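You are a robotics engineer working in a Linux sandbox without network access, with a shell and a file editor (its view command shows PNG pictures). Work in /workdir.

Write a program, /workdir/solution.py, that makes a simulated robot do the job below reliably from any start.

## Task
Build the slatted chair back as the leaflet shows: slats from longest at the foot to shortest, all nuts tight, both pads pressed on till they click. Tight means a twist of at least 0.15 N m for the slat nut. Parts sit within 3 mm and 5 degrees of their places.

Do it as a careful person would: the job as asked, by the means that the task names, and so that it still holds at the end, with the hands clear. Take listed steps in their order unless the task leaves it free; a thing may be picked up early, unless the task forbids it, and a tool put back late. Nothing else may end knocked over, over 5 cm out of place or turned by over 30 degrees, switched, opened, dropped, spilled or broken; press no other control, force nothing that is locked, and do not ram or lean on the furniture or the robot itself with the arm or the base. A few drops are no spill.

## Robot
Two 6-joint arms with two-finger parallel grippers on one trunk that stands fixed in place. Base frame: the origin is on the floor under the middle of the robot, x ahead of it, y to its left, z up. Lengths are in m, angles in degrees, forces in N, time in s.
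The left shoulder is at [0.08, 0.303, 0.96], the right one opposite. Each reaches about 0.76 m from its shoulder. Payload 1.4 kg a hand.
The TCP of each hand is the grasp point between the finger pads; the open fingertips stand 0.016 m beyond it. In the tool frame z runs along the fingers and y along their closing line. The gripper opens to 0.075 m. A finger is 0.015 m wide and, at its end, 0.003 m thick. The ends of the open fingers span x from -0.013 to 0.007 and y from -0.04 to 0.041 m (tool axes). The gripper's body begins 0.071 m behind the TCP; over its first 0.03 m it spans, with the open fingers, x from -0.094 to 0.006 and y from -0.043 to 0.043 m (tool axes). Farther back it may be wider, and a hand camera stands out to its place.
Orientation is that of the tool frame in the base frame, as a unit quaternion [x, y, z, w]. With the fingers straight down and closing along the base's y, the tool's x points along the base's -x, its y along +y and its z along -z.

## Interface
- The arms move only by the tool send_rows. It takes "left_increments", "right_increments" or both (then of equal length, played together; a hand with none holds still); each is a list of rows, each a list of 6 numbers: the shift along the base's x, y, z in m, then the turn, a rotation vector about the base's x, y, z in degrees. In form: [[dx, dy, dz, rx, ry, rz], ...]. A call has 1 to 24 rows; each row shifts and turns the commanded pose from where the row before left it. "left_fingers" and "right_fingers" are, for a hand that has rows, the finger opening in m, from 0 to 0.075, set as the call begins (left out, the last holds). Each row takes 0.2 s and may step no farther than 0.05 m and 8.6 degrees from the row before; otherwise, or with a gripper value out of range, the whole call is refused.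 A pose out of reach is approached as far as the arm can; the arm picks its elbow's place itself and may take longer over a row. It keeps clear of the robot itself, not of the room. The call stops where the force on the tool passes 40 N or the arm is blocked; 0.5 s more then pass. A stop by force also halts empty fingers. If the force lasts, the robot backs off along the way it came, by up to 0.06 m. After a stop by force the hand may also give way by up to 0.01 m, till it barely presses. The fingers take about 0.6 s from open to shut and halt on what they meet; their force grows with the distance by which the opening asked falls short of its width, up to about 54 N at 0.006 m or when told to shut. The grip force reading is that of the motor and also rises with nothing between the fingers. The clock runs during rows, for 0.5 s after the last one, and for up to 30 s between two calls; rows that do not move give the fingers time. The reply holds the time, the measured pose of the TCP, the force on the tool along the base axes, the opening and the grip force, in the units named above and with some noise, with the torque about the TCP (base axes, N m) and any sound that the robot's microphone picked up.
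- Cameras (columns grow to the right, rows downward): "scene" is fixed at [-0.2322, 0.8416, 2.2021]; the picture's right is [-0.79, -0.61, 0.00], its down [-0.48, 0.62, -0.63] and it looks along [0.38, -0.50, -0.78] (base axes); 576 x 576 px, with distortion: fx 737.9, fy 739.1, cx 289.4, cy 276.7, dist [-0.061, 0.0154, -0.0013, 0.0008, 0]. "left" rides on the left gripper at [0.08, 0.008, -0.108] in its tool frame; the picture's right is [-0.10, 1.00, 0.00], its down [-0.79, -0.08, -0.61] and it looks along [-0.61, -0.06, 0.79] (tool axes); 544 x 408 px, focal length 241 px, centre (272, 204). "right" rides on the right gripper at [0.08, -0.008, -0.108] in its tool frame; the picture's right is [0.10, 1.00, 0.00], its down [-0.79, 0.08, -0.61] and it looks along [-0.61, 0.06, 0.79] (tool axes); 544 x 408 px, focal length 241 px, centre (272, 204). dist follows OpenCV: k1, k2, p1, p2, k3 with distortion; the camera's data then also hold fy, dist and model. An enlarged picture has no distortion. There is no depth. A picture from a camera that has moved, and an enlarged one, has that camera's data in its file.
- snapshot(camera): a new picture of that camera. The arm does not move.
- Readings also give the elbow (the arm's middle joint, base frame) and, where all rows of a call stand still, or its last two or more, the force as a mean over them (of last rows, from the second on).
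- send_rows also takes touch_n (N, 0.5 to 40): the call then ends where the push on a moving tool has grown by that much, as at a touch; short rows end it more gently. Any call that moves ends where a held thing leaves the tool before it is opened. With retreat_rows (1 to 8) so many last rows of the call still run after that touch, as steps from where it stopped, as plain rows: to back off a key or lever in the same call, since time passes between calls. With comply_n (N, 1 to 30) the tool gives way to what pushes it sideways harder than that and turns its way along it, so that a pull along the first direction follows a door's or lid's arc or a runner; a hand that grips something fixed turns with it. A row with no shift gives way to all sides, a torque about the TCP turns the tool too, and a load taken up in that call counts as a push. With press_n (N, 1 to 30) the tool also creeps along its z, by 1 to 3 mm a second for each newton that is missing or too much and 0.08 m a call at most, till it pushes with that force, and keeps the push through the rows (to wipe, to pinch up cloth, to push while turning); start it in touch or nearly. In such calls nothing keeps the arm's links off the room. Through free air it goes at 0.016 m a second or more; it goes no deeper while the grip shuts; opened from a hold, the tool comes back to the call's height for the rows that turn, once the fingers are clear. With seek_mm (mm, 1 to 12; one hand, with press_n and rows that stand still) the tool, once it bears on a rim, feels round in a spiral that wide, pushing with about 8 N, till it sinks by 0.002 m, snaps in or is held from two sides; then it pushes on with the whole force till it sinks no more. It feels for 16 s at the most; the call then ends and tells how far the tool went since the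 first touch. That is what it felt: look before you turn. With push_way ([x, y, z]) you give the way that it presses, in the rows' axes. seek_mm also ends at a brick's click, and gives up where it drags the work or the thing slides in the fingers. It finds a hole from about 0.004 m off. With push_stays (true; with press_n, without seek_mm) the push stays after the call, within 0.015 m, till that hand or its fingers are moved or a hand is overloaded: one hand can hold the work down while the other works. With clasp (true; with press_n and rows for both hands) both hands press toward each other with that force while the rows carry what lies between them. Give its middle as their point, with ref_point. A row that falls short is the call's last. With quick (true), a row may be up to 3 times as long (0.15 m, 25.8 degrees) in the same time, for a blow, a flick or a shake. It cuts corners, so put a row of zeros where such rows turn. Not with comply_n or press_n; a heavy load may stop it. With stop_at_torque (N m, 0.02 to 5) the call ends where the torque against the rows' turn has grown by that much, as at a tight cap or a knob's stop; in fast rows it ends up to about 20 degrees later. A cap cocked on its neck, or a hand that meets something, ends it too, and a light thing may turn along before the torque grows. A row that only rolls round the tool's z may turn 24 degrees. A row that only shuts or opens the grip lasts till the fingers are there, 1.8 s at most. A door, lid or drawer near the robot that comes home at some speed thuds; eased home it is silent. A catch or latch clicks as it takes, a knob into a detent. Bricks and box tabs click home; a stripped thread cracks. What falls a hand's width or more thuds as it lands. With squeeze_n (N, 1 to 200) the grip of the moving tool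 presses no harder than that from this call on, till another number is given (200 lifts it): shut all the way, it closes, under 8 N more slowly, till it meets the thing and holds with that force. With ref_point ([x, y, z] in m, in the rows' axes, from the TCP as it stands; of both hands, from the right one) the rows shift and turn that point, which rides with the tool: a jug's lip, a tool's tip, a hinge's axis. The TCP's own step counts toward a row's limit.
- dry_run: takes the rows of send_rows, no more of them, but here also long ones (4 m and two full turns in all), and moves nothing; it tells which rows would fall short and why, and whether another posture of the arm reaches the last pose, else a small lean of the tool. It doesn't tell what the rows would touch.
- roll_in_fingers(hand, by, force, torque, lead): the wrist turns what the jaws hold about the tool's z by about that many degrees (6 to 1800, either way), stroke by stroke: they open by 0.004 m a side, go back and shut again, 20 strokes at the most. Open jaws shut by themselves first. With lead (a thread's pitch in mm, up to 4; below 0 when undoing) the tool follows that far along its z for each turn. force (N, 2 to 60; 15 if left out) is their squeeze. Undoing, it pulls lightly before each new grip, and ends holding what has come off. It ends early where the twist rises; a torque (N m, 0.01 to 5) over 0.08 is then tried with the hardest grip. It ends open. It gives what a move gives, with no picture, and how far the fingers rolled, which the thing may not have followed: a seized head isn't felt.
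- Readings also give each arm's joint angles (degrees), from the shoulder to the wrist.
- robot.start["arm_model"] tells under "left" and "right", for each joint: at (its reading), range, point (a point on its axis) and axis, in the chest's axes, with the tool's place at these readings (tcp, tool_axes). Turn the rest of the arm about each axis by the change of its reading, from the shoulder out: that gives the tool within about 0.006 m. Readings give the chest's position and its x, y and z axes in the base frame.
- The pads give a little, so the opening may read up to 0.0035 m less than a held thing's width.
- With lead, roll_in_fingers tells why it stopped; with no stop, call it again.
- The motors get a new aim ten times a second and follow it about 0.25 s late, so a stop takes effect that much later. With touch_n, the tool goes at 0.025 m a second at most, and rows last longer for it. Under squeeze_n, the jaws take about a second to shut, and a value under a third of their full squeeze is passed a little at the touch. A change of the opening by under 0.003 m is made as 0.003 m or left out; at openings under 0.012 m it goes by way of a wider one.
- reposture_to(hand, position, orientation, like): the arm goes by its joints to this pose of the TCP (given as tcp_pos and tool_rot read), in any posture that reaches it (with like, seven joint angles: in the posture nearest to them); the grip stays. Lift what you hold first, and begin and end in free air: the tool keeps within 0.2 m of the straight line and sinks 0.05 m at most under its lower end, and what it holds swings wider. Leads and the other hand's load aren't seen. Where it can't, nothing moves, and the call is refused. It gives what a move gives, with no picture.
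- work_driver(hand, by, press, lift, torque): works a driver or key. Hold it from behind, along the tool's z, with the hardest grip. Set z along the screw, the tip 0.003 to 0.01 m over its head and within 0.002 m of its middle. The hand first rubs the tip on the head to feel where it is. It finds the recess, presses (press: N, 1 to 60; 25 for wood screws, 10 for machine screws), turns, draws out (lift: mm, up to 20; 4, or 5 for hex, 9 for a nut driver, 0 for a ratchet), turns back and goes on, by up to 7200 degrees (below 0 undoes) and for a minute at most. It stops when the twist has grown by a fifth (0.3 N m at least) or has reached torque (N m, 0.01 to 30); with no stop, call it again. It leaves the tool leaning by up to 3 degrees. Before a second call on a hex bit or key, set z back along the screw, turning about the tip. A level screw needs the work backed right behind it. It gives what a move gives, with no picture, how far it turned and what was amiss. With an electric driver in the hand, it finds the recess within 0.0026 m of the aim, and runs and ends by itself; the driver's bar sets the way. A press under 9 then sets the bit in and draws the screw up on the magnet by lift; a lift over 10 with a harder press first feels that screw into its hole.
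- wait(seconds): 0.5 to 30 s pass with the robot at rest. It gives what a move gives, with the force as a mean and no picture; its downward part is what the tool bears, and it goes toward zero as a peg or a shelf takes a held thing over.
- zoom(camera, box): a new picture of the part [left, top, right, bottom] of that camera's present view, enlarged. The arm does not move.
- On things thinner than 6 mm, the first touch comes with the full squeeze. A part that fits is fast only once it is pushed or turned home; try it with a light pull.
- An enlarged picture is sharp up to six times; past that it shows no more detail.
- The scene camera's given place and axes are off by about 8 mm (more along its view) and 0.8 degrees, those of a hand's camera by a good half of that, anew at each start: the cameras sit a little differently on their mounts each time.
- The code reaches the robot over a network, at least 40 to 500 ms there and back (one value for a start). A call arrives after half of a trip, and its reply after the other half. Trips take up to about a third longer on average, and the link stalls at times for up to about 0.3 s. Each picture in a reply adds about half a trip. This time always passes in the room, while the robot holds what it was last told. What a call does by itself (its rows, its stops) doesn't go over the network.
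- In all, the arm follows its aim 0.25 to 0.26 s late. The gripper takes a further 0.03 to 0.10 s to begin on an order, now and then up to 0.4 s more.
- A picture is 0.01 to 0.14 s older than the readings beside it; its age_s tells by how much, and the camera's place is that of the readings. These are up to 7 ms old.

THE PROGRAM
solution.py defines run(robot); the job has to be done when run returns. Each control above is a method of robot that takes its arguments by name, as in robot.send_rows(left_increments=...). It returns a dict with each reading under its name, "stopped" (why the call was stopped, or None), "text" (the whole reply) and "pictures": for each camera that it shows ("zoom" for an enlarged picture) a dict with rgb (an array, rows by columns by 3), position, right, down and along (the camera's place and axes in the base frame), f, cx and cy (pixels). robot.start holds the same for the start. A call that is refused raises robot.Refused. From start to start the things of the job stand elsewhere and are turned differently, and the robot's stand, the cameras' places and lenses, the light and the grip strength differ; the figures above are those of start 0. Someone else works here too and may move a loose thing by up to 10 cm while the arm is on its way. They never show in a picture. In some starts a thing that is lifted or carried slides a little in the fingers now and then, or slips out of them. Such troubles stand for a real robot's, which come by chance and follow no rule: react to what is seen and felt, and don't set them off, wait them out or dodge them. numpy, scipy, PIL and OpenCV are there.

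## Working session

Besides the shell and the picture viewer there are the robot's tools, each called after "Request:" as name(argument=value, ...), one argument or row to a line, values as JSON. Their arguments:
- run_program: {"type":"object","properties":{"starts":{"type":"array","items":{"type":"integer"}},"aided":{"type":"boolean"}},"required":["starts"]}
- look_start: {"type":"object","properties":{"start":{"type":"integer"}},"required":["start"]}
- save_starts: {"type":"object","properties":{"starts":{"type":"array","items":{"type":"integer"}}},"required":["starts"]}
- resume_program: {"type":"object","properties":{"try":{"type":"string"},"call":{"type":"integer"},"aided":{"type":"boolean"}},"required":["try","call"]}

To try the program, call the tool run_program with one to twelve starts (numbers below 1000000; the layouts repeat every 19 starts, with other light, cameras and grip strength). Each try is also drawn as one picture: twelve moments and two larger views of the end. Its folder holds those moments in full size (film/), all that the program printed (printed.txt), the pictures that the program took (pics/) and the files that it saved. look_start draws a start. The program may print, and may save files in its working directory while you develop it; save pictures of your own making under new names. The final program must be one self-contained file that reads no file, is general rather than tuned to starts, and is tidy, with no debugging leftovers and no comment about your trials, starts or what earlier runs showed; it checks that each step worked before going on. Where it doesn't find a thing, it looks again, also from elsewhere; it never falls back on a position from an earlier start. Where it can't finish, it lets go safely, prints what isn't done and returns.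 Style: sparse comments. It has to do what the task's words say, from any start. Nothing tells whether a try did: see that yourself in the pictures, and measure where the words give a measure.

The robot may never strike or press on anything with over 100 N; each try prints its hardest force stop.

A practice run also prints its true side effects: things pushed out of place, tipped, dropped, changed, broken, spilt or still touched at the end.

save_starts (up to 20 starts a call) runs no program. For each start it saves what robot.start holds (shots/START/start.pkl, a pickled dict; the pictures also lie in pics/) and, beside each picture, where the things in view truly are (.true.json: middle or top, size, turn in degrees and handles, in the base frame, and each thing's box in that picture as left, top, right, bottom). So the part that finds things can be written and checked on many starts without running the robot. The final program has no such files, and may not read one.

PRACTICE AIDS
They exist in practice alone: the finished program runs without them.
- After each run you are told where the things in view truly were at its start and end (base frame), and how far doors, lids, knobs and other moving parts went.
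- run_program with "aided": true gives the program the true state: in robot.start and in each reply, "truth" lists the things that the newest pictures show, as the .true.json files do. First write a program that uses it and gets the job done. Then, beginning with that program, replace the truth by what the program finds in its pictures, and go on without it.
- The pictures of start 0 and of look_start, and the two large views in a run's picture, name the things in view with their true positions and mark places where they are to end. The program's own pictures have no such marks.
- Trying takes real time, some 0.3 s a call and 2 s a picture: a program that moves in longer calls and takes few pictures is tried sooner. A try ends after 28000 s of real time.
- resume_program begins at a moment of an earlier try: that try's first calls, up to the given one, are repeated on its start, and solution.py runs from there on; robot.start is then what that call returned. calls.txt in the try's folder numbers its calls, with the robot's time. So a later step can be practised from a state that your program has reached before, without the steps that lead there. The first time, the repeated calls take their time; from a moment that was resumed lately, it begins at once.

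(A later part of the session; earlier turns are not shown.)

```bash
cd /workdir; cat src/f_job.py
```

```text
CLEAR = 78
STEADY = 37  # with the elbow straighter than this the arm is slow to come to rest


def outline(T, length, width):
    return move(T, ring(length, width, 1, 10, n=2) * MM)


class Bench:
    """Moves the hands over the table and keeps track of what stands on it."""

    def __init__(self, robot):
        self.link = Link(robot)
        self.arms = self.left, self.right = self.link.arms
        self.spine, self.origin, self.table, self.fitted = None, None, .74, {}
        self.lost, self.last_seen, self.random = False, None, np.random.default_rng(0)

    def things(self, but=None):
        """The spine and what is on it, as shapes with their poses."""
        parts = [(step.kind.shape, self.spine @ T) for step, T in self.fitted.items() if step is not but]
        return [(SPINE.shape, self.spine)] + parts

    def on_table(self, T):
        return pose(p=[*T[:2, 3], self.table]) @ turn(z=heading(T))

    def over_assembly(self, P):
        """Whether any of the world points P lies over the rectangle that the assembly spans."""
        corners = np.vstack([move(inv(self.spine) @ T, shape.P[::4])[:, :2] for shape, T in self.things()])
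        P = move(inv(self.spine), P)[..., :2]
        return ((P > corners.min(0)) & (P < corners.max(0))).all(-1).any()

    def raised(self, arm, T):
        """The tool pose T at a height where the hand and its load pass over everything, drawn in if need be."""
        lowest = (T @ shift(z=16))[2, 3] - 3 * MM
        if arm.held:
            lowest = min(lowest, (T @ arm.grip)[2, 3])
        clear = CLEAR + 12 * bool(arm.held) + 16 * any(step.kind is PAD for step in self.fitted)
        T = pose(p=UP * max(0, self.table + clear * MM - lowest)) @ T
        inward = unit(np.r_[arm.chain.point[0, :2] - T[:2, 3], 0])
        poses = [pose(p=inward * d * MM) @ T for d in range(0, 80, 4)]
        return next((U for elbow in (STEADY, 0) for U in poses
                     if (q := arm.joints(U)) is not None and q[2] > elbow * DEG), T)

    def go(self, arm, *poses, **options):
        arrived = arm.go(*poses, **options)
        if arm.held and arm.width < max(arm.held.width(arm.grip) - 8, 2):
            name, arm.held, self.last_seen = arm.held.name, None, arm.tool()[:2, 3]
            raise Trouble(f'the {name} slipped out of the {arm.name} hand')
        if not arrived:
            raise Trouble(f'the {arm.name} arm was stopped on its way')

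    def rise(self, arm, still=0, **options):
        here = arm.tool()
        high, halfway = self.raised(arm, here), shift(z=18) @ here
        if high[2, 3] > here[2, 3] + 6 * MM:
            poses = [halfway, high] if high[2, 3] > halfway[2, 3] and arm.joints(halfway) is not None else [high]
            self.go(arm, *poses, still=still, **options)
        if arm.astray:
            arm.reset()

    def travel(self, arm, T, still=5, **options):
        other = self.arms[arm is self.left]
        if norm((other.tool() - T)[:2, 3]) < .36 or other.tool()[1, 3] * other.side < .22:
            self.park(other)
        self.rise(arm)
        self.go(arm, self.raised(arm, T), still=still, **options)

    def park(self, arm):
        self.rise(arm)
        self.go(arm, pose(p=[.22, .58 * arm.side, np.clip(arm.tool()[2, 3], .88, .93)]) @ down(50 * arm.side), still=0)

    def look_over(self, arm, points, heights=(.17,), **options):
        """A wide picture from high up, with the points as clear of the fingers as can be; None if out of reach."""
        choices, middle = [], points.mean(0)
        for yaw, tilt, lean in itertools.product(range(-90, 91, 45), (0, 10, 20), (-8, 0, 8)):
            R = down(yaw, tilt, lean)
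            eye = R @ arm.eye
            ray = eye[:3, :3] @ [0, -.42, 1]
            for height, back in itertools.product(heights, (0, .04, .08, .14)):
                p = middle - eye[:3, 3] + ray * (self.table + height + eye[2, 3] - middle[2]) / ray[2]
                T = pose(p=p + back * unit(np.r_[arm.chain.point[0, :2] - p[:2], 0])) @ R
                P = move(inv(T @ arm.eye), points)
                worst = np.maximum(np.abs(P[:, 0]) / P[:, 2], np.abs(P[:, 1] / P[:, 2] + .44) / .34).max()
                choices.append((max(worst, .85) + abs(yaw) / 900 + abs(lean) / 200 + tilt / 400 + back + height, T))
        for _, T in sorted(choices, key=lambda choice: choice[0]):
            if T[0, 3] > .2 and arm.joints(T, margin=4) is not None:
                self.travel(arm, T, **options)
                return arm.snapshot()
        return None

    def search_spine(self, arm, **options):
        spots = [(.41, 0), (.48, .04), (.34, .04), (.41, -.1), (.41, .12), (.54, 0), (.27, 0)]
        places = [self.spine] * (self.spine is not None) + [pose(p=[*spot, self.table]) @ turn(z=90) for spot in spots]
        for place in places:
            view = self.look_over(arm, outline(place, 400, 130), **options)
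            if found := view and find_spine(view, self.table):
                return view, found
        raise Trouble('the spine is not to be seen')

    def calibrate(self):
        self.park(self.left)
        self.park(self.right)
        calibration = None
        for arm in self.arms:
            arm.errors = Arm.USUAL.copy()
        for arm in self.arms:
            view, found = self.search_spine(arm, fingers=40)
            calibration = calibration or Calibration(self.arms, found.T)
            calibration.add(arm, view, found)
            self.spine, self.table = calibration.spine, calibration.spine[2, 3]
            views, candidates = [], self.viewpoints(arm)
            while candidates and len(views) < 16 and calibration.count(arm) < 11:
                doubts = [calibration.doubt(arm, q) for q in candidates]
                k = int(np.argmax([np.linalg.slogdet(P + spread(np.eye(3), .5, .12))[1] for P in doubts]))
                self.go(arm, arm.tool(candidates.pop(k)), still=5)
                view, P = arm.snapshot(), doubts[k] + spread(np.eye(3), 1, .3)
                views.append(view)
                guess = slide(view, SPINE.shape, [calibration.spine], min(30, 3 * np.trace(P[:3, :3]) ** .5 / MM))
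                found = fit([view], SPINE.shape, (guess or [calibration.spine])[0], 4 * P, (), (8, 5, 3, 2, 1))
                if found := found if found.score > .62 else find_spine(view, self.table):
                    calibration.add(arm, view, found)
            if calibration.count(arm) < 8:
                raise Trouble('the views of the spine do not agree')
            fit_fingers(arm, [arm.zoom(view, (arm.tool() @ shift(z=4))[:3, 3], 30)] + views)
        self.spine, self.table = calibration.spine, calibration.spine[2, 3]
        self.origin = self.spine[:2, 3].copy()

    def viewpoints(self, arm):
        """Joint angles of many different poses from which the camera sees most of the spine."""
        random, found = self.random, []
        landmarks = move(self.spine, np.c_[np.r_[POSTS, -160], np.zeros(5), np.full(5, 20)] * MM)
        for _ in range(4000):
            offset = random.uniform([-.2, -.12, .115], [.02, .3, .19]) * [1, arm.side, 1]
            T = pose(p=self.spine[:3, 3] + offset) @ down(*random.uniform([-110, -12, -10], [110, 28, 10]))
            P = move(inv(T @ arm.eye), landmarks)
            in_sight = (np.abs(P[:, 0]) < P[:, 2]) & (P[:, 1] > -.72 * P[:, 2]) & (P[:, 1] < 0)
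            if in_sight.sum() > 3 and T[0, 3] > .22 and (q := arm.joints(T, margin=4)) is not None:
                found.append(q)
            if len(found) == 50:
                break
        return found

    def see_spine(self, arm, views, reaches=(4, 30), loose=(), but=None):
        """Take the spine's pose afresh from these pictures: by its own edges, or else with all that is on it."""
        loose = list(loose) + ([(arm.held.shape, arm.tool() @ arm.grip)] if arm.held else [])
        whole = Group([(shape, inv(self.spine) @ T) for shape, T in self.things(but)])
        flat, ways = self.on_table(self.spine), ((SPINE.shape, self.things(but)[1:] + loose), (whole, loose))
        for reach, count, (shape, others) in itertools.product(reaches, (80, 40), ways):
            turned = [flat @ turn(z=yaw) for yaw in (range(-9, 10, 3) if reach < 50 else range(-24, 25, 4))]
            guesses = [flat] if reach < 5 else slide(views[0], shape, turned, reach, others)[:3]
            prior = spread(np.eye(3), np.array([reach, reach, 2]), np.array([.4, .4, reach / 4]))
            found = best_fit(fit(views, shape, self.on_table(T), prior, others, (9,) * (reach > 50) + (5, 3, 1.5, 1))
                             for T in guesses)
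            if found.count > count and found.score > (.7 if count < 80 else .55 if reach < 5 else .62):
                self.spine, self.lost = found.T, False
                return
        self.lost = True
        raise Trouble('the spine is not where it was')

    def see_grip(self, arm, views):
        """Take the held part's pose in the fingers afresh from these pictures."""
        kind, tool, found = arm.held, arm.tool(), NO_FIT
        views, spins = views if kind in SLATS else views[-1:], (0, -15, 15) if kind is NUT else (0,)
        near = [arm.grip] + [shift(x, 0, z) @ arm.grip for x in (-4, 4) for z in (-5, 5) if kind is PAD]
        slid = [shift(x, 0, z) @ arm.first_grip for x in (-4, 4) for z in (0, 5, 10, 15)]
        swung = [shift(z=8) @ turn(roll, swing) @ shift(z=-8) @ arm.first_grip
                 for roll in range(-20, 21, 10) for swing in range(-36, 37, 6)]
        for grips in (near, slid, swung):
            reach, sway = (22, (6, 8)) if grips is swung else (8, (2, 1.5 if kind is PAD else 8))
            prior = spread(tool, np.array([4, .8, 4]), np.array([*sway, 10 if kind is NUT else 1.5]))
            guesses = [tool @ grip @ turn(z=spin) for grip in grips for spin in spins]
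            guesses = guesses * (grips is not swung) + slide(views[-1], kind.shape, guesses, reach)[:reach // 5]
            best = best_fit(fit(views, kind.shape, guess, prior, self.things(), (4, 2.5, 1.5, 1)) for guess in guesses)
            found = best if best.score > found.score + .03 else found
            if found.score > (.76 if kind is PAD else .68):
                break
        if found.score < .5:
            raise Trouble(f'the {kind.name} is not to be seen in the {arm.name} hand')
        spin = round(heading(inv(found.T) @ tool @ arm.grip) / kind.period) * kind.period
        arm.grip = inv(tool) @ found.T @ turn(z=spin)
```

```bash
cd /workdir; cat src/g_job.py
```

```text
STIFF, TIGHT = .13, .3  # N m


def cheapest(options):
    return min(options, key=lambda option: option[0], default=(np.inf, None, None))


def by_its_faces(grip):
    return abs(grip[1, 2]) > .9


def righted(grip):
    """The attitude of the tool in which a part with this grip stands most nearly upright."""
    normal = grip[:3, 2]
    tilt = np.arctan(-grip[2, 0] / grip[0, 0]) if by_its_faces(grip) else np.arctan2(-normal[0], -normal[2])
    return down(0, np.clip(tilt / DEG, -15, 26), np.arcsin(np.clip(normal[1], -.31, .31)) / DEG)


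class Job(Bench):
    """Works through the leaflet."""

    def __init__(self, robot):
        super().__init__(robot)
        self.steps, self.done = leaflet(), set()
        self.waiting, self.shunned, self.balked, self.failures = {}, [], [], 0

    def seat(self, step):
        return self.spine @ self.fitted.get(step.base, np.eye(4)) @ step.seat

    def holding(self, arm, T, width, margin):
        """The effort of the tool pose T, unless the hand would touch the assembly there."""
        effort = arm.effort(T, margin)
        if effort < np.inf:
            points = move(shift(z=1.5) @ T, hand_points(width))
            if any(shape.touches(move(inv(U), points), .3) for shape, U in self.things()):
                return np.inf
        return effort

    def placing(self, arm, kind, grip, place, margin=2):
        """The easiest way to put a held part at place: its effort and the part's pose."""
        options = []
        for yaw in range(0, 360, kind.period):
            T = place @ turn(z=yaw) @ inv(grip)
            effort = np.inf if arm.blind(T) else self.holding(arm, T, kind.width(grip) + 8, margin)
            if effort < np.inf:
                effort += arm.effort(shift(z=25) @ T, margin)
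            options.append((effort, place @ turn(z=yaw)))
        return cheapest(options)

    def seating(self, arm, step, grip, margin=2):
        return self.placing(arm, step.kind, grip, self.seat(step), margin)

    def best_pick(self, kind, T, then, view=None, limit=np.inf):
        """The cheapest way to take a part at T, with then(arm, grip) for what follows: cost, arm, tool pose, grip."""
        best = limit, None, None, None
        grips = [(cost + self.misgiving(tool), tool, grip) for cost, tool, grip in kind.grips(T, self.table)]
        for (cost, tool, grip), arm in itertools.product(sorted(grips, key=lambda entry: entry[0]), self.arms):
            opening = kind.width(grip) + 16
            if cost < best[0]:
                cost += self.holding(arm, tool, opening, 1) + arm.blind(tool) / 3
            if cost < best[0] and view:
                cost += 8 * self.crowding(view, kind, T, tool, opening)
            if cost < best[0]:
                best = cheapest([best, (cost + then(arm, grip), arm, tool, grip)])
        return best

    def direct_pick(self, step, T, view=None, limit=np.inf):
        return self.best_pick(step.kind, T, lambda arm, grip: 2 * self.seating(arm, step, grip)[0], view, limit)

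    def misgiving(self, tool):
        """After failures, a cost that steers the hand to other grips."""
        alike = sum((T[:3, 1] @ tool[:3, 1]) ** 2 for T in self.balked if norm((T - tool)[:2, 3]) < .025)
        return 9 * alike + self.failures * self.random.random()

    def crowding(self, view, kind, T, tool, opening):
        """How much of the room that the fingertips need is not seen to be free."""
        room = [(x, side * (opening / 2 + y), 16) for side in (-1, 1) for x in (-8, 0, 8) for y in (-3, 1, 5)]
        P = move(tool, np.array(room) * MM)
        (table, seen), (board, _) = view.probe('table', P), view.probe('board', P)
        taken = 1 - np.maximum(table, board * (P[:, 2] > self.table + 10 * MM))
        seen &= ~view.hidden(P, [(kind.shape, T)])
        return np.where(seen, taken, .1).mean()

    def onward(self, step):
        """The places where the part can wait, each with the cost of taking it from there to its seat."""
        found = []
        for rest in () if self.waiting else step.rests:
            T, corners = self.spine @ rest, ring(*step.kind.size, min(step.kind.size) / 4, 5) * MM
            if not any(shape.touches(move(inv(U) @ T, corners), 1) for shape, U in self.things()):
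                cost, arm, *_ = self.direct_pick(step, T, limit=9)
                found += [(cost, rest)] if arm else []
        return found

    def relaying(self, arm, step, grip, onward, margin=2):
        return cheapest((cost + effort, inv(self.spine) @ T) for cost, rest in onward
                        for effort, T in [self.placing(arm, step.kind, grip, self.spine @ rest, margin)])

    def plan(self, step, T, view):
        """The best hand and grip for a part at T, with a change of grip on the way if that is needed."""
        def by_a_rest(arm, grip):
            return 5 + self.relaying(arm, step, grip, onward)[0]

        def by_the_table(arm, grip):
            return 15 + slope(righted(grip) @ grip) / 4
        best = self.direct_pick(step, T, view)
        if best[0] > 9:
            onward = self.onward(step)
            best = cheapest([best, self.best_pick(step.kind, T, by_a_rest, view)])
        if best[0] > 18:
            best = cheapest([best, self.best_pick(step.kind, T, by_the_table, view)])
        return best

    def parts_in(self, arm, wide, kind, glimpsed=None):
        """Yields the loose parts of this kind in a wide picture just taken; those half in sight go to glimpsed."""
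        kinds = [SPINE] + [step.kind for step in self.fitted]
        layers = [(shape, T, other.colour == kind.colour) for other, (shape, T) in zip(kinds, self.things())]
        taken = [T for _, T, alike in layers[1:] if alike] + self.shunned
        guesses, tumbled = patches(wide, kind, self.table, 10, wide.paint(layers)), []
        if kind in SLATS:
            guesses = [centred(wide, kind, T, pitch) for pitch in (0, 13, -13) for T in guesses]
        higher = [along_sight(wide, T, SLAT_TOP - kind.rest) for T in guesses]
        guesses += [T for T in higher if self.over_assembly(T[:3, 3])]
        if self.last_seen is not None:
            guesses.sort(key=lambda T: norm(T[:2, 3] - self.last_seen))
        for T in guesses:
            found = None
            if any(norm((T - U)[:2, 3]) < .02 for U in taken):
                continue
            if colour_match(wide, kind, T, self.things(), 0) > (.35 if kind is NUT else .5):
                views = [wide, arm.zoom(wide, (T @ shift(z=8))[:3, 3], min(70, kind.size[0] + 10))]
                found = recognise(views, kind, T, 12, self.things(), fresh=True)
            if found and all(norm((found.T - U)[:2, 3]) > .012 for U in taken):
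                taken.append(found.T)
                if slope(found.T) < 30:
                    yield found.T
                else:
                    tumbled.append(found.T)
            elif glimpsed is not None and not wide.shows(outline(T, *kind.size)) and colour_match(wide, kind, T) > .5:
                glimpsed.append(T)
        yield from tumbled

    def sightings(self, kind):
        """Yields loose parts of this kind with the picture that shows them, looking farther and farther afield."""
        if kind in self.waiting:
            yield self.spine @ self.waiting.pop(kind), None
        side, size = (1, (340, 240)) if kind in SLATS else (-1, (200, 260))
        start = self.origin + [0, .33 * side] if self.last_seen is None else self.last_seen
        spots = [self.origin + [x, y] for x in (-.07, .1) for y in np.arange(-.45, .5, .18)]
        spots.sort(key=lambda spot: norm(spot - start))
        areas, followed = [outline(pose(p=[*spot, self.table]), *size) for spot in [start] + spots], []
        while areas:
            area, glimpsed = areas.pop(0), []
            arm = self.arms[int(area[:, 1].mean() < 0)]
            wide = self.look_over(arm, area, (.17, .22, .27), fingers=0)
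            for T in self.parts_in(arm, wide, kind, glimpsed) if wide else ():
                yield T, wide
            for T in glimpsed[1::-1]:
                if all(norm((T - U)[:2, 3]) > .05 for U in followed):
                    followed.append(T)
                    areas.insert(0, outline(T, *np.add(kind.size, 50)))

    def pick(self, step):
        kind = step.kind
        for T, view in self.sightings(kind):
            _, arm, tool, grip = self.plan(step, T, view)
            if arm:
                break
        else:
            self.shunned.clear()
            raise Trouble(f'no {kind.name} is to be seen within reach')
        if kind in SLATS and self.balked and (neighbour := self.neighbour(step, T)):
            return self.pick(neighbour)
        for _ in range(4):
            self.travel(arm, tool, fingers=kind.width(grip) + 16)
            looker, (wide, found) = arm, self.close_look(arm, kind, T)
            parts = [found.T] if found else list(self.parts_in(arm, wide, kind))
            if not parts:
                self.shunned.append(T)
                raise Trouble(f'the {kind.name} is not where it was')
            T = min(parts, key=lambda part: norm((part - T)[:2, 3]))
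            _, arm, tool, grip = self.plan(step, T, wide)
            if not arm:
                self.shunned.append(T)
                raise Trouble(f'there is no way to take the {kind.name}')
            if found and arm is looker and norm(gap(tool, arm.tool())[3:]) < 30 * DEG:
                break
        else:
            self.travel(arm, tool, fingers=kind.width(grip) + 16)
        self.last_seen = T[:2, 3]
        self.balked.append(tool)
        miss = self.grasp(arm, kind, tool, kind.width(grip))
        self.balked.pop()
        arm.held, self.last_seen = kind, None
        arm.grip = arm.first_grip = pose(p=miss * [1, 0, 1]) @ grip
        return arm

    def close_look(self, arm, kind, T):
        """The picture and the fit of the part that should lie at T; it looks twice, in case the hand still swayed."""
        for _ in range(2):
            views = arm.look((T @ shift(z=8))[:3, 3], min(55, kind.size[0] + 5))
            if self.over_assembly(T[:3, 3]):
                with contextlib.suppress(Trouble):
                    self.see_spine(arm, views[:1], (4,), [(kind.shape, T)])
            if found := recognise(views, kind, T, 8, self.things()):
                break
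            arm.rest(10)
        return views[0], found

    def neighbour(self, step, T):
        """The step of a later slat that lies against the slat at T, if there is one."""
        arm = self.arms[int(T[1, 3] < 0)]
        wide = self.look_over(arm, outline(T, 300, 140), (.17, .22, .27), fingers=0)
        for other in self.steps[self.steps.index(step) + 1:] if wide else ():
            if other.kind in SLATS and other.kind not in self.waiting:
                for U in self.parts_in(arm, wide, other.kind):
                    if np.abs(move(inv(U), (T @ shift(z=3))[:3, 3])[:2] / [.15, .05]).max() < 1:
                        return other
        return None

    def grasp(self, arm, kind, tool, width):
        """Shut the fingers with the tool at this pose; returns by how much it missed it, in its own axes."""
        above = [T for lift in (36, 29, 22) if arm.joints(T := shift(z=lift) @ tool) is not None]
        self.go(arm, above[0] if above else self.raised(arm, tool), fingers=width + 16)
        self.go(arm, tool, speed=8, free=False)
        arm.settle(tool, 1.5)
        miss = (inv(arm.tool()) @ tool)[:3, 3]
        if miss[2] > (3.5 if kind in SLATS else 5.5) * MM:
            raise Trouble(f'the fingers do not get down beside the {kind.name}')
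        arm.rest(2, fingers=0, squeeze_n=kind.squeeze)
        if not -5 < arm.width - width < 3:
            arm.rest(2, fingers=width + 16)
            raise Trouble(f'the fingers did not close on the {kind.name}')
        return miss

    def release(self, arm):
        arm.held = None
        arm.rest(2, fingers=arm.width + 10)
        self.rise(arm, still=5)

    def pull_spine(self):
        """Draw the spine towards the robot, so that both hands reach its posts."""
        far = self.spine[0, 3] / MM - 322
        if far < 15:
            return
        way = outline(shift(-far / 2 - 30) @ self.spine, 380, far + 60)
        view = self.look_over(self.right, way) or self.right.snapshot()
        rim = move(self.spine, np.c_[np.r_[-170, -140, POSTS, 160], np.r_[-50, -50, [-28] * 5], np.zeros(7)] * MM)
        for far in np.arange(far, 0, -10):
            table, seen = view.probe('table', move(shift(-far - 12), rim))
            if seen.sum() > 3 and table[seen].mean() > .7:
                break
        options = []
        for x in POSTS[:3] + 40:
            T = self.spine @ shift(x)
            goal = shift(-far - 8) @ T
            options.append(self.best_pick(SPINE, T, lambda arm, grip: abs(x) / 30 + arm.effort(goal @ inv(grip), 1)))
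        _, arm, tool, _ = cheapest(options)
        if not arm:
            raise Trouble('the spine is out of reach')
        hold = inv(self.spine) @ tool
        self.travel(arm, self.spine @ hold, fingers=75)
        self.see_spine(arm, [arm.snapshot()])
        self.grasp(arm, SPINE, self.spine @ hold, SPINE.size[1])
        hold = inv(self.spine) @ arm.tool()
        self.go(arm, shift(-far - 8, 0, 2) @ self.spine @ hold, speed=10, free=False)
        self.spine = arm.tool() @ inv(hold)
        self.go(arm, arm.tool(), free=False)
        self.release(arm)
        self.see_spine(arm, [arm.snapshot()], (10, 30))

    def sight(self, arm, step):
        """Look at the held part and at what it is to go onto."""
        views = arm.look((arm.tool() @ arm.grip @ shift(z=3))[:3, 3], 45 if step.kind is PAD else 32)
        self.see_grip(arm, views)
        self.see_spine(arm, views)
        if step.base:
            others = self.things(step.base) + [(arm.held.shape, arm.tool() @ arm.grip)]
            prior = spread(self.spine, 1.5, np.array([1, 1, 2]))
            found = fit(views, step.base.kind.shape, self.spine @ self.fitted[step.base], prior, others)
            if found.score > .5:
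                self.fitted[step.base] = inv(self.spine) @ found.T

    def lower(self, arm, T):
        """Set the held part down with the tool at T and let go; returns where it stands."""
        self.go(arm, shift(z=12) @ T)
        self.go(arm, shift(z=-1.5) @ T, speed=5, free=False)
        place = arm.tool() @ arm.grip
        self.release(arm)
        return place

    def relay(self, arm, step, rest):
        """Put the part down on the assembly, from where a hand can take it better."""
        self.travel(arm, self.spine @ rest @ inv(arm.grip))
        self.sight(arm, step)
        self.waiting[step.kind] = inv(self.spine) @ self.lower(arm, self.spine @ rest @ inv(arm.grip))

    def put_down(self, arm):
        """Set the held part on a free spot of the table or of a board, as nearly upright as the hand can."""
        R, (length, width) = righted(arm.grip), arm.held.size
        drop = min(arm.held.shape.lowest(R @ arm.grip), move(R, hand_points(arm.width))[:, 2].min())
        falls = -np.sign(arm.grip[1, 2]) * by_its_faces(arm.grip)
        width += 20 * abs(falls)
        room = np.mgrid[-length / 2 - 25:length / 2 + 26:5, -width / 2 - 30:width / 2 + 31:5, 0:1].reshape(3, -1).T * MM
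        spots = list(itertools.product(np.arange(.28, .5, .02), np.arange(0, .62, .02) * arm.side, range(-90, 91, 30)))
        spots.sort(key=lambda spot: abs(norm(spot[:2] - arm.chain.point[0, :2]) - .33) + abs(spot[2]) / 3000)
        for middle in (.32, .5, .14):
            view = self.look_over(arm, outline(pose(p=[.35, middle * arm.side, self.table]), 200, 260), (.17, .22))
            grounds = [('table', 0), ('bare board', 9)] if view else []
            for (ground, height), (x, y, yaw) in itertools.product(grounds, spots):
                place = pose(p=[x, y, self.table]) @ shift(z=height) @ turn(z=yaw)
                T, P = pose(p=-drop * UP) @ place @ R, move(place @ shift(y=25 * falls), room)
                if (np.prod(view.probe(ground, P), 0).min() > .4 and not self.over_assembly(P)
                        and self.holding(arm, T, arm.width + 30, 3) + arm.effort(shift(z=25) @ T, 3) < 2):
                    self.travel(arm, T)
                    self.last_seen = self.lower(arm, T)[:2, 3]
                    if falls:
                        self.topple(arm, place @ shift(z=32) @ down() @ shift(z=-16), falls)
                    return
        raise Trouble(f'there is nowhere to put the {arm.held.name} down')

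    def topple(self, arm, T, way):
        """Straddle the slat that stands on its edge with the tool at T, and push it over onto its back."""
        self.go(arm, T, fingers=75, speed=10, free=False)
        self.go(arm, T @ shift(y=70 * way), speed=10, free=False)
        self.rise(arm)

    def fetch(self, step):
        """Returns the hand that holds the part so that it can seat it; a grip that keeps failing is changed."""
        stale = self.failures % 4 == 3 and any(arm.held for arm in self.arms)
        for _ in range(5):
            arm = next((arm for arm in self.arms if arm.held), None) or self.pick(step)
            self.rise(arm, still=4)
            self.see_grip(arm, arm.look((arm.tool() @ arm.grip)[:3, 3], 45 if step.kind is PAD else 32))
            margin = .5 + min(self.failures, 2)
            if arm.held is step.kind and not stale and self.seating(arm, step, arm.grip, margin)[0] < np.inf:
                return arm
            stale = False
            owner = step if arm.held is step.kind else next(other for other in self.steps if other.kind is arm.held)
            cost, rest, *_ = self.relaying(arm, owner, arm.grip, self.onward(owner), 0)
            if cost < np.inf:
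                self.relay(arm, owner, rest)
            else:
                self.put_down(arm)
        raise Trouble(f'no hand can bring the {step.kind.name} to its seat')

    def insert(self, arm, step):
        """Bring the held part over its post and lower it until it has gone on."""
        spin = inv(self.seat(step)) @ self.seating(arm, step, arm.grip, .5)[1]

        def place(above):
            return shift(z=step.travel + above) @ self.seat(step) @ spin

        def tool(above):
            return place(above) @ inv(arm.grip)

        def height():
            return (arm.tool() @ arm.grip - place(0))[2, 3] / MM
        self.travel(arm, tool(0))
        self.sight(arm, step)
        self.go(arm, tool(23), speed=16)
        hover, deeper = 4, 0
        for tries in range(10):
            self.go(arm, tool(hover + 8), speed=8)
            self.go(arm, tool(hover), speed=4, still=4, free=False)
            self.sight(arm, step)
            if -3.3 < height() < deeper + 1.5 and hover < 8:
                hover += 2.5
                continue
            if height() > -3.3:
                ray = (arm.tool() @ arm.grip - arm.camera())[:3, 3]
                aside = shift(*self.random.uniform(-.6, .6, 2) * (tries > 3))
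                felt = inv(arm.tool()) @ pose(p=-ray / ray[2] * deeper * MM) @ arm.tool() @ arm.grip
                arm.land(aside @ place(-.8), felt)
                arm.sink(place(-4), felt, 2.2, 2.5)
            self.go(arm, tool(-9), speed=3, free=False)
            self.sight(arm, step)
            deeper += .7 * (height() + (1.6 if step.kind is BUFFER else .2) - deeper)
            if not -3.3 < height() < 7:
                break
        if height() > -3.3:
            raise Trouble(f'the {step.kind.name} does not go on')
        if not step.proud:
            self.go(arm, tool(-step.travel - 3), speed=4, free=False)

    def sits(self, step, proud):
        """Look, if need be from several sides, whether the part sits at its seat or up to proud mm above it."""
        for look in range(3):
            arm = self.look_from(self.seat(step), look)
            views = arm.look((self.seat(step) @ shift(z=6))[:3, 3], 45 if step.kind is PAD else 32)
            self.see_spine(arm, views, loose=[(step.kind.shape, self.seat(step) @ shift(z=proud))], but=step)
            found = recognise(views, step.kind, self.seat(step) @ shift(z=proud), 3 + 3 * look, self.things(step))
            for place in [self.seat(step) @ shift(z=z) for z in range(proud, -1, -2)] if found else []:
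                off, ray = (found.T - place)[:3, 3], unit((place - views[0].T)[:3, 3])
                if (abs(off @ ray) < 10 * MM and norm(np.cross(off, ray)) < (2.3 + proud / 6) * MM
                        and slope(inv(place) @ found.T) < 4.5 + 1.5 * proud):
                    self.fitted[step] = inv(self.spine) @ pose(p=-(off @ ray) * ray) @ found.T
                    self.waiting.pop(step.kind, None)
                    return True
            if found:
                self.waiting[step.kind] = inv(self.spine) @ found.T
        return False

    def look_from(self, place, side):
        """Bring an open hand to where it sees the place aslant, from one of three sides; returns its arm."""
        options = []
        for arm, yaw, tilt in itertools.product(self.arms, range(-90, 91, 15), (0, 10, 20)):
            T = pose(p=[*place[:2, 3], self.table + .1]) @ down(yaw, tilt) @ shift(50 - 2.5 * tilt)
            far = 15 * norm((arm.tool() - T)[:2, 3])
            options.append((arm.effort(T, 2) + abs(yaw - (0, 60, -60)[side]) / 15 + tilt / 10 + far, arm, T))
        _, arm, T = cheapest(options)
        self.travel(arm, T, fingers=75)
        return arm

    def at_nut(self, step, yaw, lift=0):
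        return pose(p=self.seat(step)[:3, 3]) @ shift(z=6 + lift) @ down(yaw) @ shift(z=-16)

    def stroke(self, step):
        """The hand that turns the nut farthest in one go, and the yaws that it passes."""
        options = []
        for arm in self.arms:
            def reached(yaw):
                return all(arm.joints(self.at_nut(step, yaw, lift), margin=3) is not None for lift in (0, 12))
            x, y = self.seat(step)[:2, 3] - arm.chain.point[0, :2]
            for fine, yaws in itertools.groupby(np.arctan2(y, x) / DEG + np.arange(120, -121, -8), reached):
                yaws = np.array(list(yaws))
                if fine and len(yaws) > 8:
                    options.append((15 * norm((arm.tool() - self.seat(step))[:2, 3]) - len(yaws), arm, yaws[:-1]))
        if not options:
            raise Trouble('no hand can turn the nut')
        return cheapest(options)[1:]

    def twist(self, arm, step, sweep, care):
        """Turn the gripped nut in strides, short ones for the first care degrees and wherever it gets stiff.

        Returns how far it went, up to sweep degrees, and the care that is left.
        """
        axis, start, angle, q = pose(p=self.seat(step)[:3, 3]), arm.tool(), 0, arm.q
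        while angle < sweep:
            stride = min(4 if care > 0 else 12 if angle < 30 else 20, sweep - angle)
            angle, care = angle + stride, care - stride
            if (q := arm.joints(axis @ shift(z=-1 - angle / 250) @ turn(z=-angle) @ inv(axis) @ start, q)) is None:
                break
            way = np.clip((q - arm.q) / (.2 * DEG), -1, 1)
            way[1] = 1  # the shoulder always bears down, so that a nut not yet on its thread is not lifted
            if not arm.send([q + arm.bias + arm.lag * way], quick=True) or arm.width < 21:
                raise Trouble('the fingers came off the nut')
            care = 50 if arm.torque > STIFF else care
            if arm.torque > TIGHT:
                break
        return angle, care

    def tighten(self, step):
        """Screw the nut down stroke by stroke, until it stalls and then does so again in a fresh grip."""
        (arm, yaws), care, stalled = self.stroke(step), 50 * bool(self.failures), False
        self.travel(arm, self.at_nut(step, yaws[0]), fingers=38)
        for _ in range(36):
            with contextlib.suppress(Trouble):
                self.see_spine(arm, [arm.snapshot()])
            if (arm.tool() - self.at_nut(step, 0))[2, 3] > 28 * MM:
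                self.go(arm, self.at_nut(step, yaws[0], 22), speed=10)
            self.go(arm, self.at_nut(step, yaws[0]), speed=6, free=False)
            arm.settle(self.at_nut(step, yaws[0]), 1)
            arm.rest(1, fingers=0, squeeze_n=32)
            if not 21 < arm.width < 28:
                raise Trouble('the fingers did not close on the nut')
            angle, care = self.twist(arm, step, yaws[0] - yaws[-1], care)
            if stalled and arm.torque > TIGHT and angle < 60:
                self.release(arm)
                if self.sits(step, 0):
                    return
                raise Trouble('the nut sticks above its seat')
            stalled = arm.torque > TIGHT
            back = [self.at_nut(step, yaws[0] - short, 11) for short in (min(25, angle / 2), 0)]
            self.go(arm, shift(z=11) @ arm.tool(), *back,
                    fingers=38, wait=2, speed=110, still=4, quick=True, free=False)
        raise Trouble('the nut does not get tight')

    def pointing(self, arm, spot):
        """The tool pose that sets the shut fingertips on a spot of the assembly."""
        options = []
        for yaw, tilt in itertools.product(range(-40, 41, 10), (0, 5, 10)):
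            T = pose(p=(self.spine @ spot)[:3, 3]) @ down(yaw, tilt) @ shift(z=-16)
            effort = np.inf if arm.blind(T) else arm.effort(T, 2) + arm.effort(shift(z=-45) @ T, 0)
            options.append((abs(yaw) / 45 + (tilt / 10) ** 2 + effort, T))
        cost, T = cheapest(options)
        if cost == np.inf:
            raise Trouble(f'the {arm.name} hand does not reach')
        return T

    def touch(self, arm, spot):
        self.see_spine(arm, [arm.snapshot()])
        self.go(arm, shift(z=13) @ self.pointing(arm, spot))
        self.go(arm, shift(z=-3) @ self.pointing(arm, spot), speed=5, free=False)

    def click(self, step):
        """Press the pad home with the left hand while the right one keeps the spine from tipping."""
        pad = self.fitted[step] @ shift(z=29)
        bar = shift(POSTS[2] + 40, -12 * np.sign(pad[1, 3]), BAR_TOP)
        self.travel(self.right, self.pointing(self.right, bar), fingers=0)
        self.touch(self.right, bar)
        self.right.press(18)
        self.go(self.left, shift(z=28) @ self.pointing(self.left, pad), fingers=0, still=5)
        self.touch(self.left, pad)
        self.left.press(34, until_click=True)
        self.go(self.left, shift(z=22) @ self.pointing(self.left, pad), still=0)
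        self.rise(self.right)
        if not self.link.clicks:
            raise Trouble('the pad does not click')

    def mount(self, step):
        if step not in self.fitted:
            if step.under and not any(arm.held is step.kind for arm in self.arms):
                self.mount(step.under)
            arm = self.fetch(step)
            self.link.clicks = 0
            self.insert(arm, step)
            self.fitted[step] = inv(self.spine) @ self.seat(step)
            self.release(arm)
        if not self.sits(step, step.proud):
            del self.fitted[step]
            self.done.discard(step)
            self.last_seen = self.seat(step)[:2, 3]
            raise Trouble(f'the {step.kind.name} does not sit on its seat')
        if step.kind is NUT:
            self.tighten(step)
        if step.kind is PAD and not self.link.clicks:
            self.click(step)
        self.done.add(step)

    def recover(self):
        """Get both hands clear and, if the spine was lost from sight, find it again."""
        for arm in self.arms:
            self.rise(arm) if arm.held else self.release(arm)
        if self.lost:
            arm = min(self.arms, key=lambda arm: (bool(arm.held), -arm.side * self.spine[1, 3]))
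            for height in (.17, .25):
                with contextlib.suppress(Trouble):
                    view = self.look_over(arm, outline(self.spine, 400, 200), (height,)) or arm.snapshot()
                    return self.see_spine(arm, [view], (10, 30, 110))
            self.spine, self.lost = self.search_spine(arm)[1].T, False

    def attempt(self, action, *arguments):
        self.balked.clear()
        for self.failures in range(10):
            try:
                if self.failures:
                    self.recover()
                return action(*arguments)
            except (Trouble, np.linalg.LinAlgError) as trouble:
                print(f'Trying again: {trouble}.')
        raise Trouble('it went wrong too often')

    def build(self):
        self.attempt(self.calibrate)
        self.attempt(self.pull_spine)
        for step in self.steps:
            self.attempt(self.mount, step)

    def leave(self):
        """Put down whatever is still held, and draw both hands back."""
        for arm in self.arms:
            with contextlib.suppress(Trouble):
                if arm.held:
                    self.put_down(arm)
            with contextlib.suppress(Trouble):
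                if arm.held:
                    arm.go(pose(p=UP * (self.table - arm.tool()[2, 3])) @ arm.tool(), speed=5, free=False, touch_n=8)
                self.release(arm)
                self.park(arm)


def run(robot):
    job = Job(robot)
    try:
        job.build()
    except Exception as trouble:
        print(f'Giving up: {trouble}.')
    finally:
        job.leave()
        missing = [step.name for step in job.steps if step not in job.done]
        print(f'Not done: {", ".join(missing)}.' if missing else 'The chair back is built.')
```

```bash
cd /workdir; cat runs/049_start102/trace.txt | cut -c1-260 | head -90; cat runs/049_start102/calls.txt | cut -c1-200 | tail -30
```

```text
   6   15.6 look left [410.   0.] from [327.76  52.45 907.72] yaw 1.3 slope 20.9
  36  101.5    ! ["left hand out of reach, approached as far as the arm can: row 6 (row 6: the arm would meet the robot's body; s"]
  36  105.8 TROUBLE in go : the left arm was stopped on its way
  36  105.8 recover
  40  110.1    ! ["left hand out of reach, approached as far as the arm can: row 2 (row 2: the arm would meet the robot's body; s"]
  40  111.5 TROUBLE in go : the left arm was stopped on its way
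  40  111.5 recover
  44  115.7    ! ["left hand out of reach, approached as far as the arm can: row 2 (row 2: the arm would meet the robot's body; s"]
  44  117.2 TROUBLE in go : the left arm was stopped on its way
  44  117.2 recover
  45  118.8 TROUBLE in ask : the robot refused: it found no way there; nothing moved
  45  118.8 recover
  46  121.0 TROUBLE in ask : the robot refused: it found no way there; nothing moved
  46  121.0 recover
  47  122.9 TROUBLE in ask : the robot refused: it found no way there; nothing moved
  47  122.9 recover
  48  124.9 TROUBLE in ask : the robot refused: it found no way there; nothing moved
  48  124.9 recover
  49  126.8 TROUBLE in ask : the robot refused: it found no way there; nothing moved
  49  126.8 recover
  50  128.8 TROUBLE in ask : the robot refused: it found no way there; nothing moved
  50  128.8 recover
  51  130.7 TROUBLE in ask : the robot refused: it found no way there; nothing moved
  54  133.9    ! ["left hand out of reach, approached as far as the arm can: row 2 (row 2: the arm would meet the robot's body; s"]
  54  135.3 TROUBLE in go : the left arm was stopped on its way
  56  138.1 Traceback (most recent call last):
  File "solution.py", line 2014, in run
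    try: fn(job)
         ~~^^^^^
  File "solution.py", line 2021, in run
    if job.origin is None: job.attempt(job.calibrate)
                           ~~~~~~~~~~~^^^^^^^^^^^^^^^
  File "solution.py", line 1863, in attempt
    raise Trouble('it went wrong too often')
<run_path>.Trouble: it went wrong too often

27 84.7 s send_rows
28 85.2 s snapshot
29 89.8 s send_rows
30 90.4 s snapshot
31 96.4 s send_rows
32 97.0 s snapshot
33 101.5 s send_rows
34 102.0 s snapshot
35 103.0 s zoom
36 105.8 s send_rows
37 107.4 s send_rows
38 108.7 s reposture_to
39 110.1 s send_rows
40 111.5 s send_rows
41 113.2 s send_rows
42 114.4 s reposture_to
43 115.7 s send_rows
44 117.2 s send_rows
45 118.8 s send_rows
46 121.0 s send_rows
47 122.9 s send_rows
48 124.9 s send_rows
49 126.8 s send_rows
50 128.8 s send_rows
51 130.7 s send_rows
52 132.7 s send_rows
53 133.9 s reposture_to
54 135.3 s send_rows
55 136.7 s send_rows
56 138.1 s send_rows
```

```bash
cd /workdir; ls runs/049_start102 | head; cat dev/state.py | head -80; cat dev/e20.py | head -80
```

```text
calls.txt
checkpoints.txt
film
film.png
log.pkl
pics
printed.txt
solution.py
trace.txt
"""job_at(run, call): the Job of the current src, in the state that the run had when it asked for call+1; its link replays on from there"""
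from lib import *
def source(run):
    src=open(rundir(run)+'/solution.py').read(); m=re.search(r'^_STATE=(\{.*)$',src,re.M); off=eval(m[1],{'nan':np.nan,'inf':np.inf})['n'] if m else 0
    sts=[eval(l,{'nan':np.nan,'inf':np.inf}) for l in open(rundir(run)+'/checkpoints.txt')]
    for s in sts: s['n']-=off
    return (src.replace(m[0],'') if m else src).replace('_STATE=None','_STATE=_ST'),sts
def job_at(run,call):
    src,sts=source(run)
    st=[s for s in sts if s['n']<=call and not s['name'].startswith(('insert','tighten','click','recover'))][-1]
    r=Replay(run,call); r.n=st['n']
    i=max(i for i in range(r.n+1) if 'left_joint angles' in r.L[i][2]); r.start=r.last=r.L[i][2]
    G={'_ST':st}
    cwd=os.getcwd(); os.chdir('/workdir/tmp'); open('trace.txt','w'); exec(compile(src,'program.py','exec'),G)
    try: G['run'](r)
    except End as e: print('replayed to',r.n,e)
    os.chdir(cwd); old=G['_G']['job']; r.upto=10**9
    r.start={**old.link.reply,**old._model}; job=Job(r); H={}
    exec(open('/workdir/dev/drv.py').read().split('def _checkpoint')[0],globals(),H); globals().update(H)
    for k,v in vars(old).items():
        if k not in('link','arms','left','right','steps','_model','random'): setattr(job,k,_back(G['_plain'](v),job))
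    for a,b in zip(job.arms,old.arms):
        for k,v in vars(b).items():
            if k not in('link','chain'): setattr(a,k,_back(G['_plain'](v),job))
    return job,r
def view_at(job,r,arm,i):
    p=r.reply(i)['pictures']; return View(next(iter(p.values())),arm)
def collect_from(run,checkpoint,method,upto=10**9):
    """replays from a checkpoint; returns the state before each call of a Job method(arm, views)"""
    src,sts=source(run)
    st=next(s for s in sts if s['name']==checkpoint); r=Replay(run,upto); r.n=st['n']
    i=max(i for i in range(r.n+1) if 'left_joint angles' in r.L[i][2]); r.start=r.last=r.L[i][2]
    G={'_ST':st}; out=[]
    cwd=os.getcwd(); os.chdir('/workdir/tmp'); open('trace.txt','w'); exec(compile(src,'program.py','exec'),G)
    fn=getattr(G['Job'],method)
    def conv(v):
        u=View.__new__(View); u.__dict__.update({k:x for k,x in vars(v).items() if k!='colour'}); u.rgb=u.rgb.astype(np.uint8); u.smooth=None; return u
    def w(j,arm,views,*a,**k):
        o=dict(run=run,n=r.n,spine=j.spine,tool=arm.tool(),grip=arm.grip,held=arm.held and arm.held.name,fitted={s.name:T for s,T in j.fitted.items()},views=[conv(v) for v in views]); out.append(o)
        res=fn(j,arm,views,*a,**k); o['after']=arm.grip; return res
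    setattr(G['Job'],method,w)
    try: G['run'](r)
    except End: pass
    os.chdir(cwd); return out
def revive(o):
    for v in o['views']:
        v.rgb=v.rgb.astype(np.float32); v.smooth=cv2.GaussianBlur(np.sqrt(v.rgb+4),(0,0),.8); v.sort_colours(v.wood)
    S={s.name:s for s in leaflet()}
    o['things']=[(SPINE.shape,o['spine'])]+[(S[k].kind.shape,o['spine']@T) for k,T in o['fitted'].items()]
    return o
@_guard
def run(job):
    try:
        if job.origin is None: job.attempt(job.calibrate)
        if not _STATE or _STATE['name']=='pull': job.attempt(job.pull_spine)
        for step in job.steps:
            if step not in job.done: job.attempt(job.mount,step)
    finally:
        job.leave()
```

```bash
cd /workdir; cat runs/049_start103/printed.txt | cut -c1-200; grep -n "TROUBLE\|slipped" runs/049_start103/trace.txt | cut -c1-160 | head -20; echo; cat runs/049_start96/printed.txt | cut -c1-200;  grep -n "TROUBLE" runs/049_start96/trace.txt | cut -c1-160 | head -20
```

```text
Trying again: the fingers did not close on the buffer.
Trying again: the nut slipped out of the right hand.
Trying again: no nut is to be seen within reach.
Trying again: no nut is to be seen within reach.
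Trying again: no nut is to be seen within reach.
Trying again: no nut is to be seen within reach.
Trying again: no nut is to be seen within reach.
Trying again: no nut is to be seen within reach.
Trying again: no nut is to be seen within reach.
Trying again: no nut is to be seen within reach.
Trying again: no nut is to be seen within reach.
Trying again: no nut is to be seen within reach.
FAILED Trouble('it went wrong too often')
21:  77  202.7 TROUBLE in grasp : the fingers did not close on the buffer
443: 912 1566.0 TROUBLE in go : the nut slipped out of the right hand
683:1360 2691.4 TROUBLE in pick : no nut is to be seen within reach
846:1553 3474.6 TROUBLE in pick : no nut is to be seen within reach
1017:1753 4290.3 TROUBLE in pick : no nut is to be seen within reach
1168:1933 5016.2 TROUBLE in pick : no nut is to be seen within reach
1316:2106 5755.2 TROUBLE in pick : no nut is to be seen within reach
1477:2293 6653.7 TROUBLE in pick : no nut is to be seen within reach
1629:2471 7531.5 TROUBLE in pick : no nut is to be seen within reach
1783:2651 8417.0 TROUBLE in pick : no nut is to be seen within reach
1968:2866 9489.9 TROUBLE in pick : no nut is to be seen within reach
2143:3070 10515.0 TROUBLE in pick : no nut is to be seen within reach

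Trying again: the fingers did not close on the buffer.
Trying again: the buffer is not where it was.
Trying again: the buffer is not where it was.
Trying again: the buffer is not where it was.
Trying again: there is no way to take the buffer.
Trying again: the buffer is not where it was.
Trying again: the buffer is not where it was.
Trying again: the buffer is not where it was.
Trying again: no buffer is to be seen within reach.
Trying again: the buffer is not where it was.
Trying again: the buffer is not where it was.
FAILED Trouble('it went wrong too often')
39: 108  247.8 TROUBLE in grasp : the fingers did not close on the buffer
142: 239  581.4 TROUBLE in pick : the buffer is not where it was
303: 425 1242.1 TROUBLE in pick : the buffer is not where it was
454: 600 1834.9 TROUBLE in pick : the buffer is not where it was
650: 827 2602.5 TROUBLE in pick : there is no way to take the buffer
825:1029 3357.3 TROUBLE in pick : the buffer is not where it was
993:1224 4024.3 TROUBLE in pick : the buffer is not where it was
1142:1402 4681.6 TROUBLE in pick : the buffer is not where it was
1361:1653 5541.1 TROUBLE in pick : no buffer is to be seen within reach
1539:1858 6351.5 TROUBLE in pick : the buffer is not where it was
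1761:2112 7426.1 TROUBLE in pick : the buffer is not where it was
```

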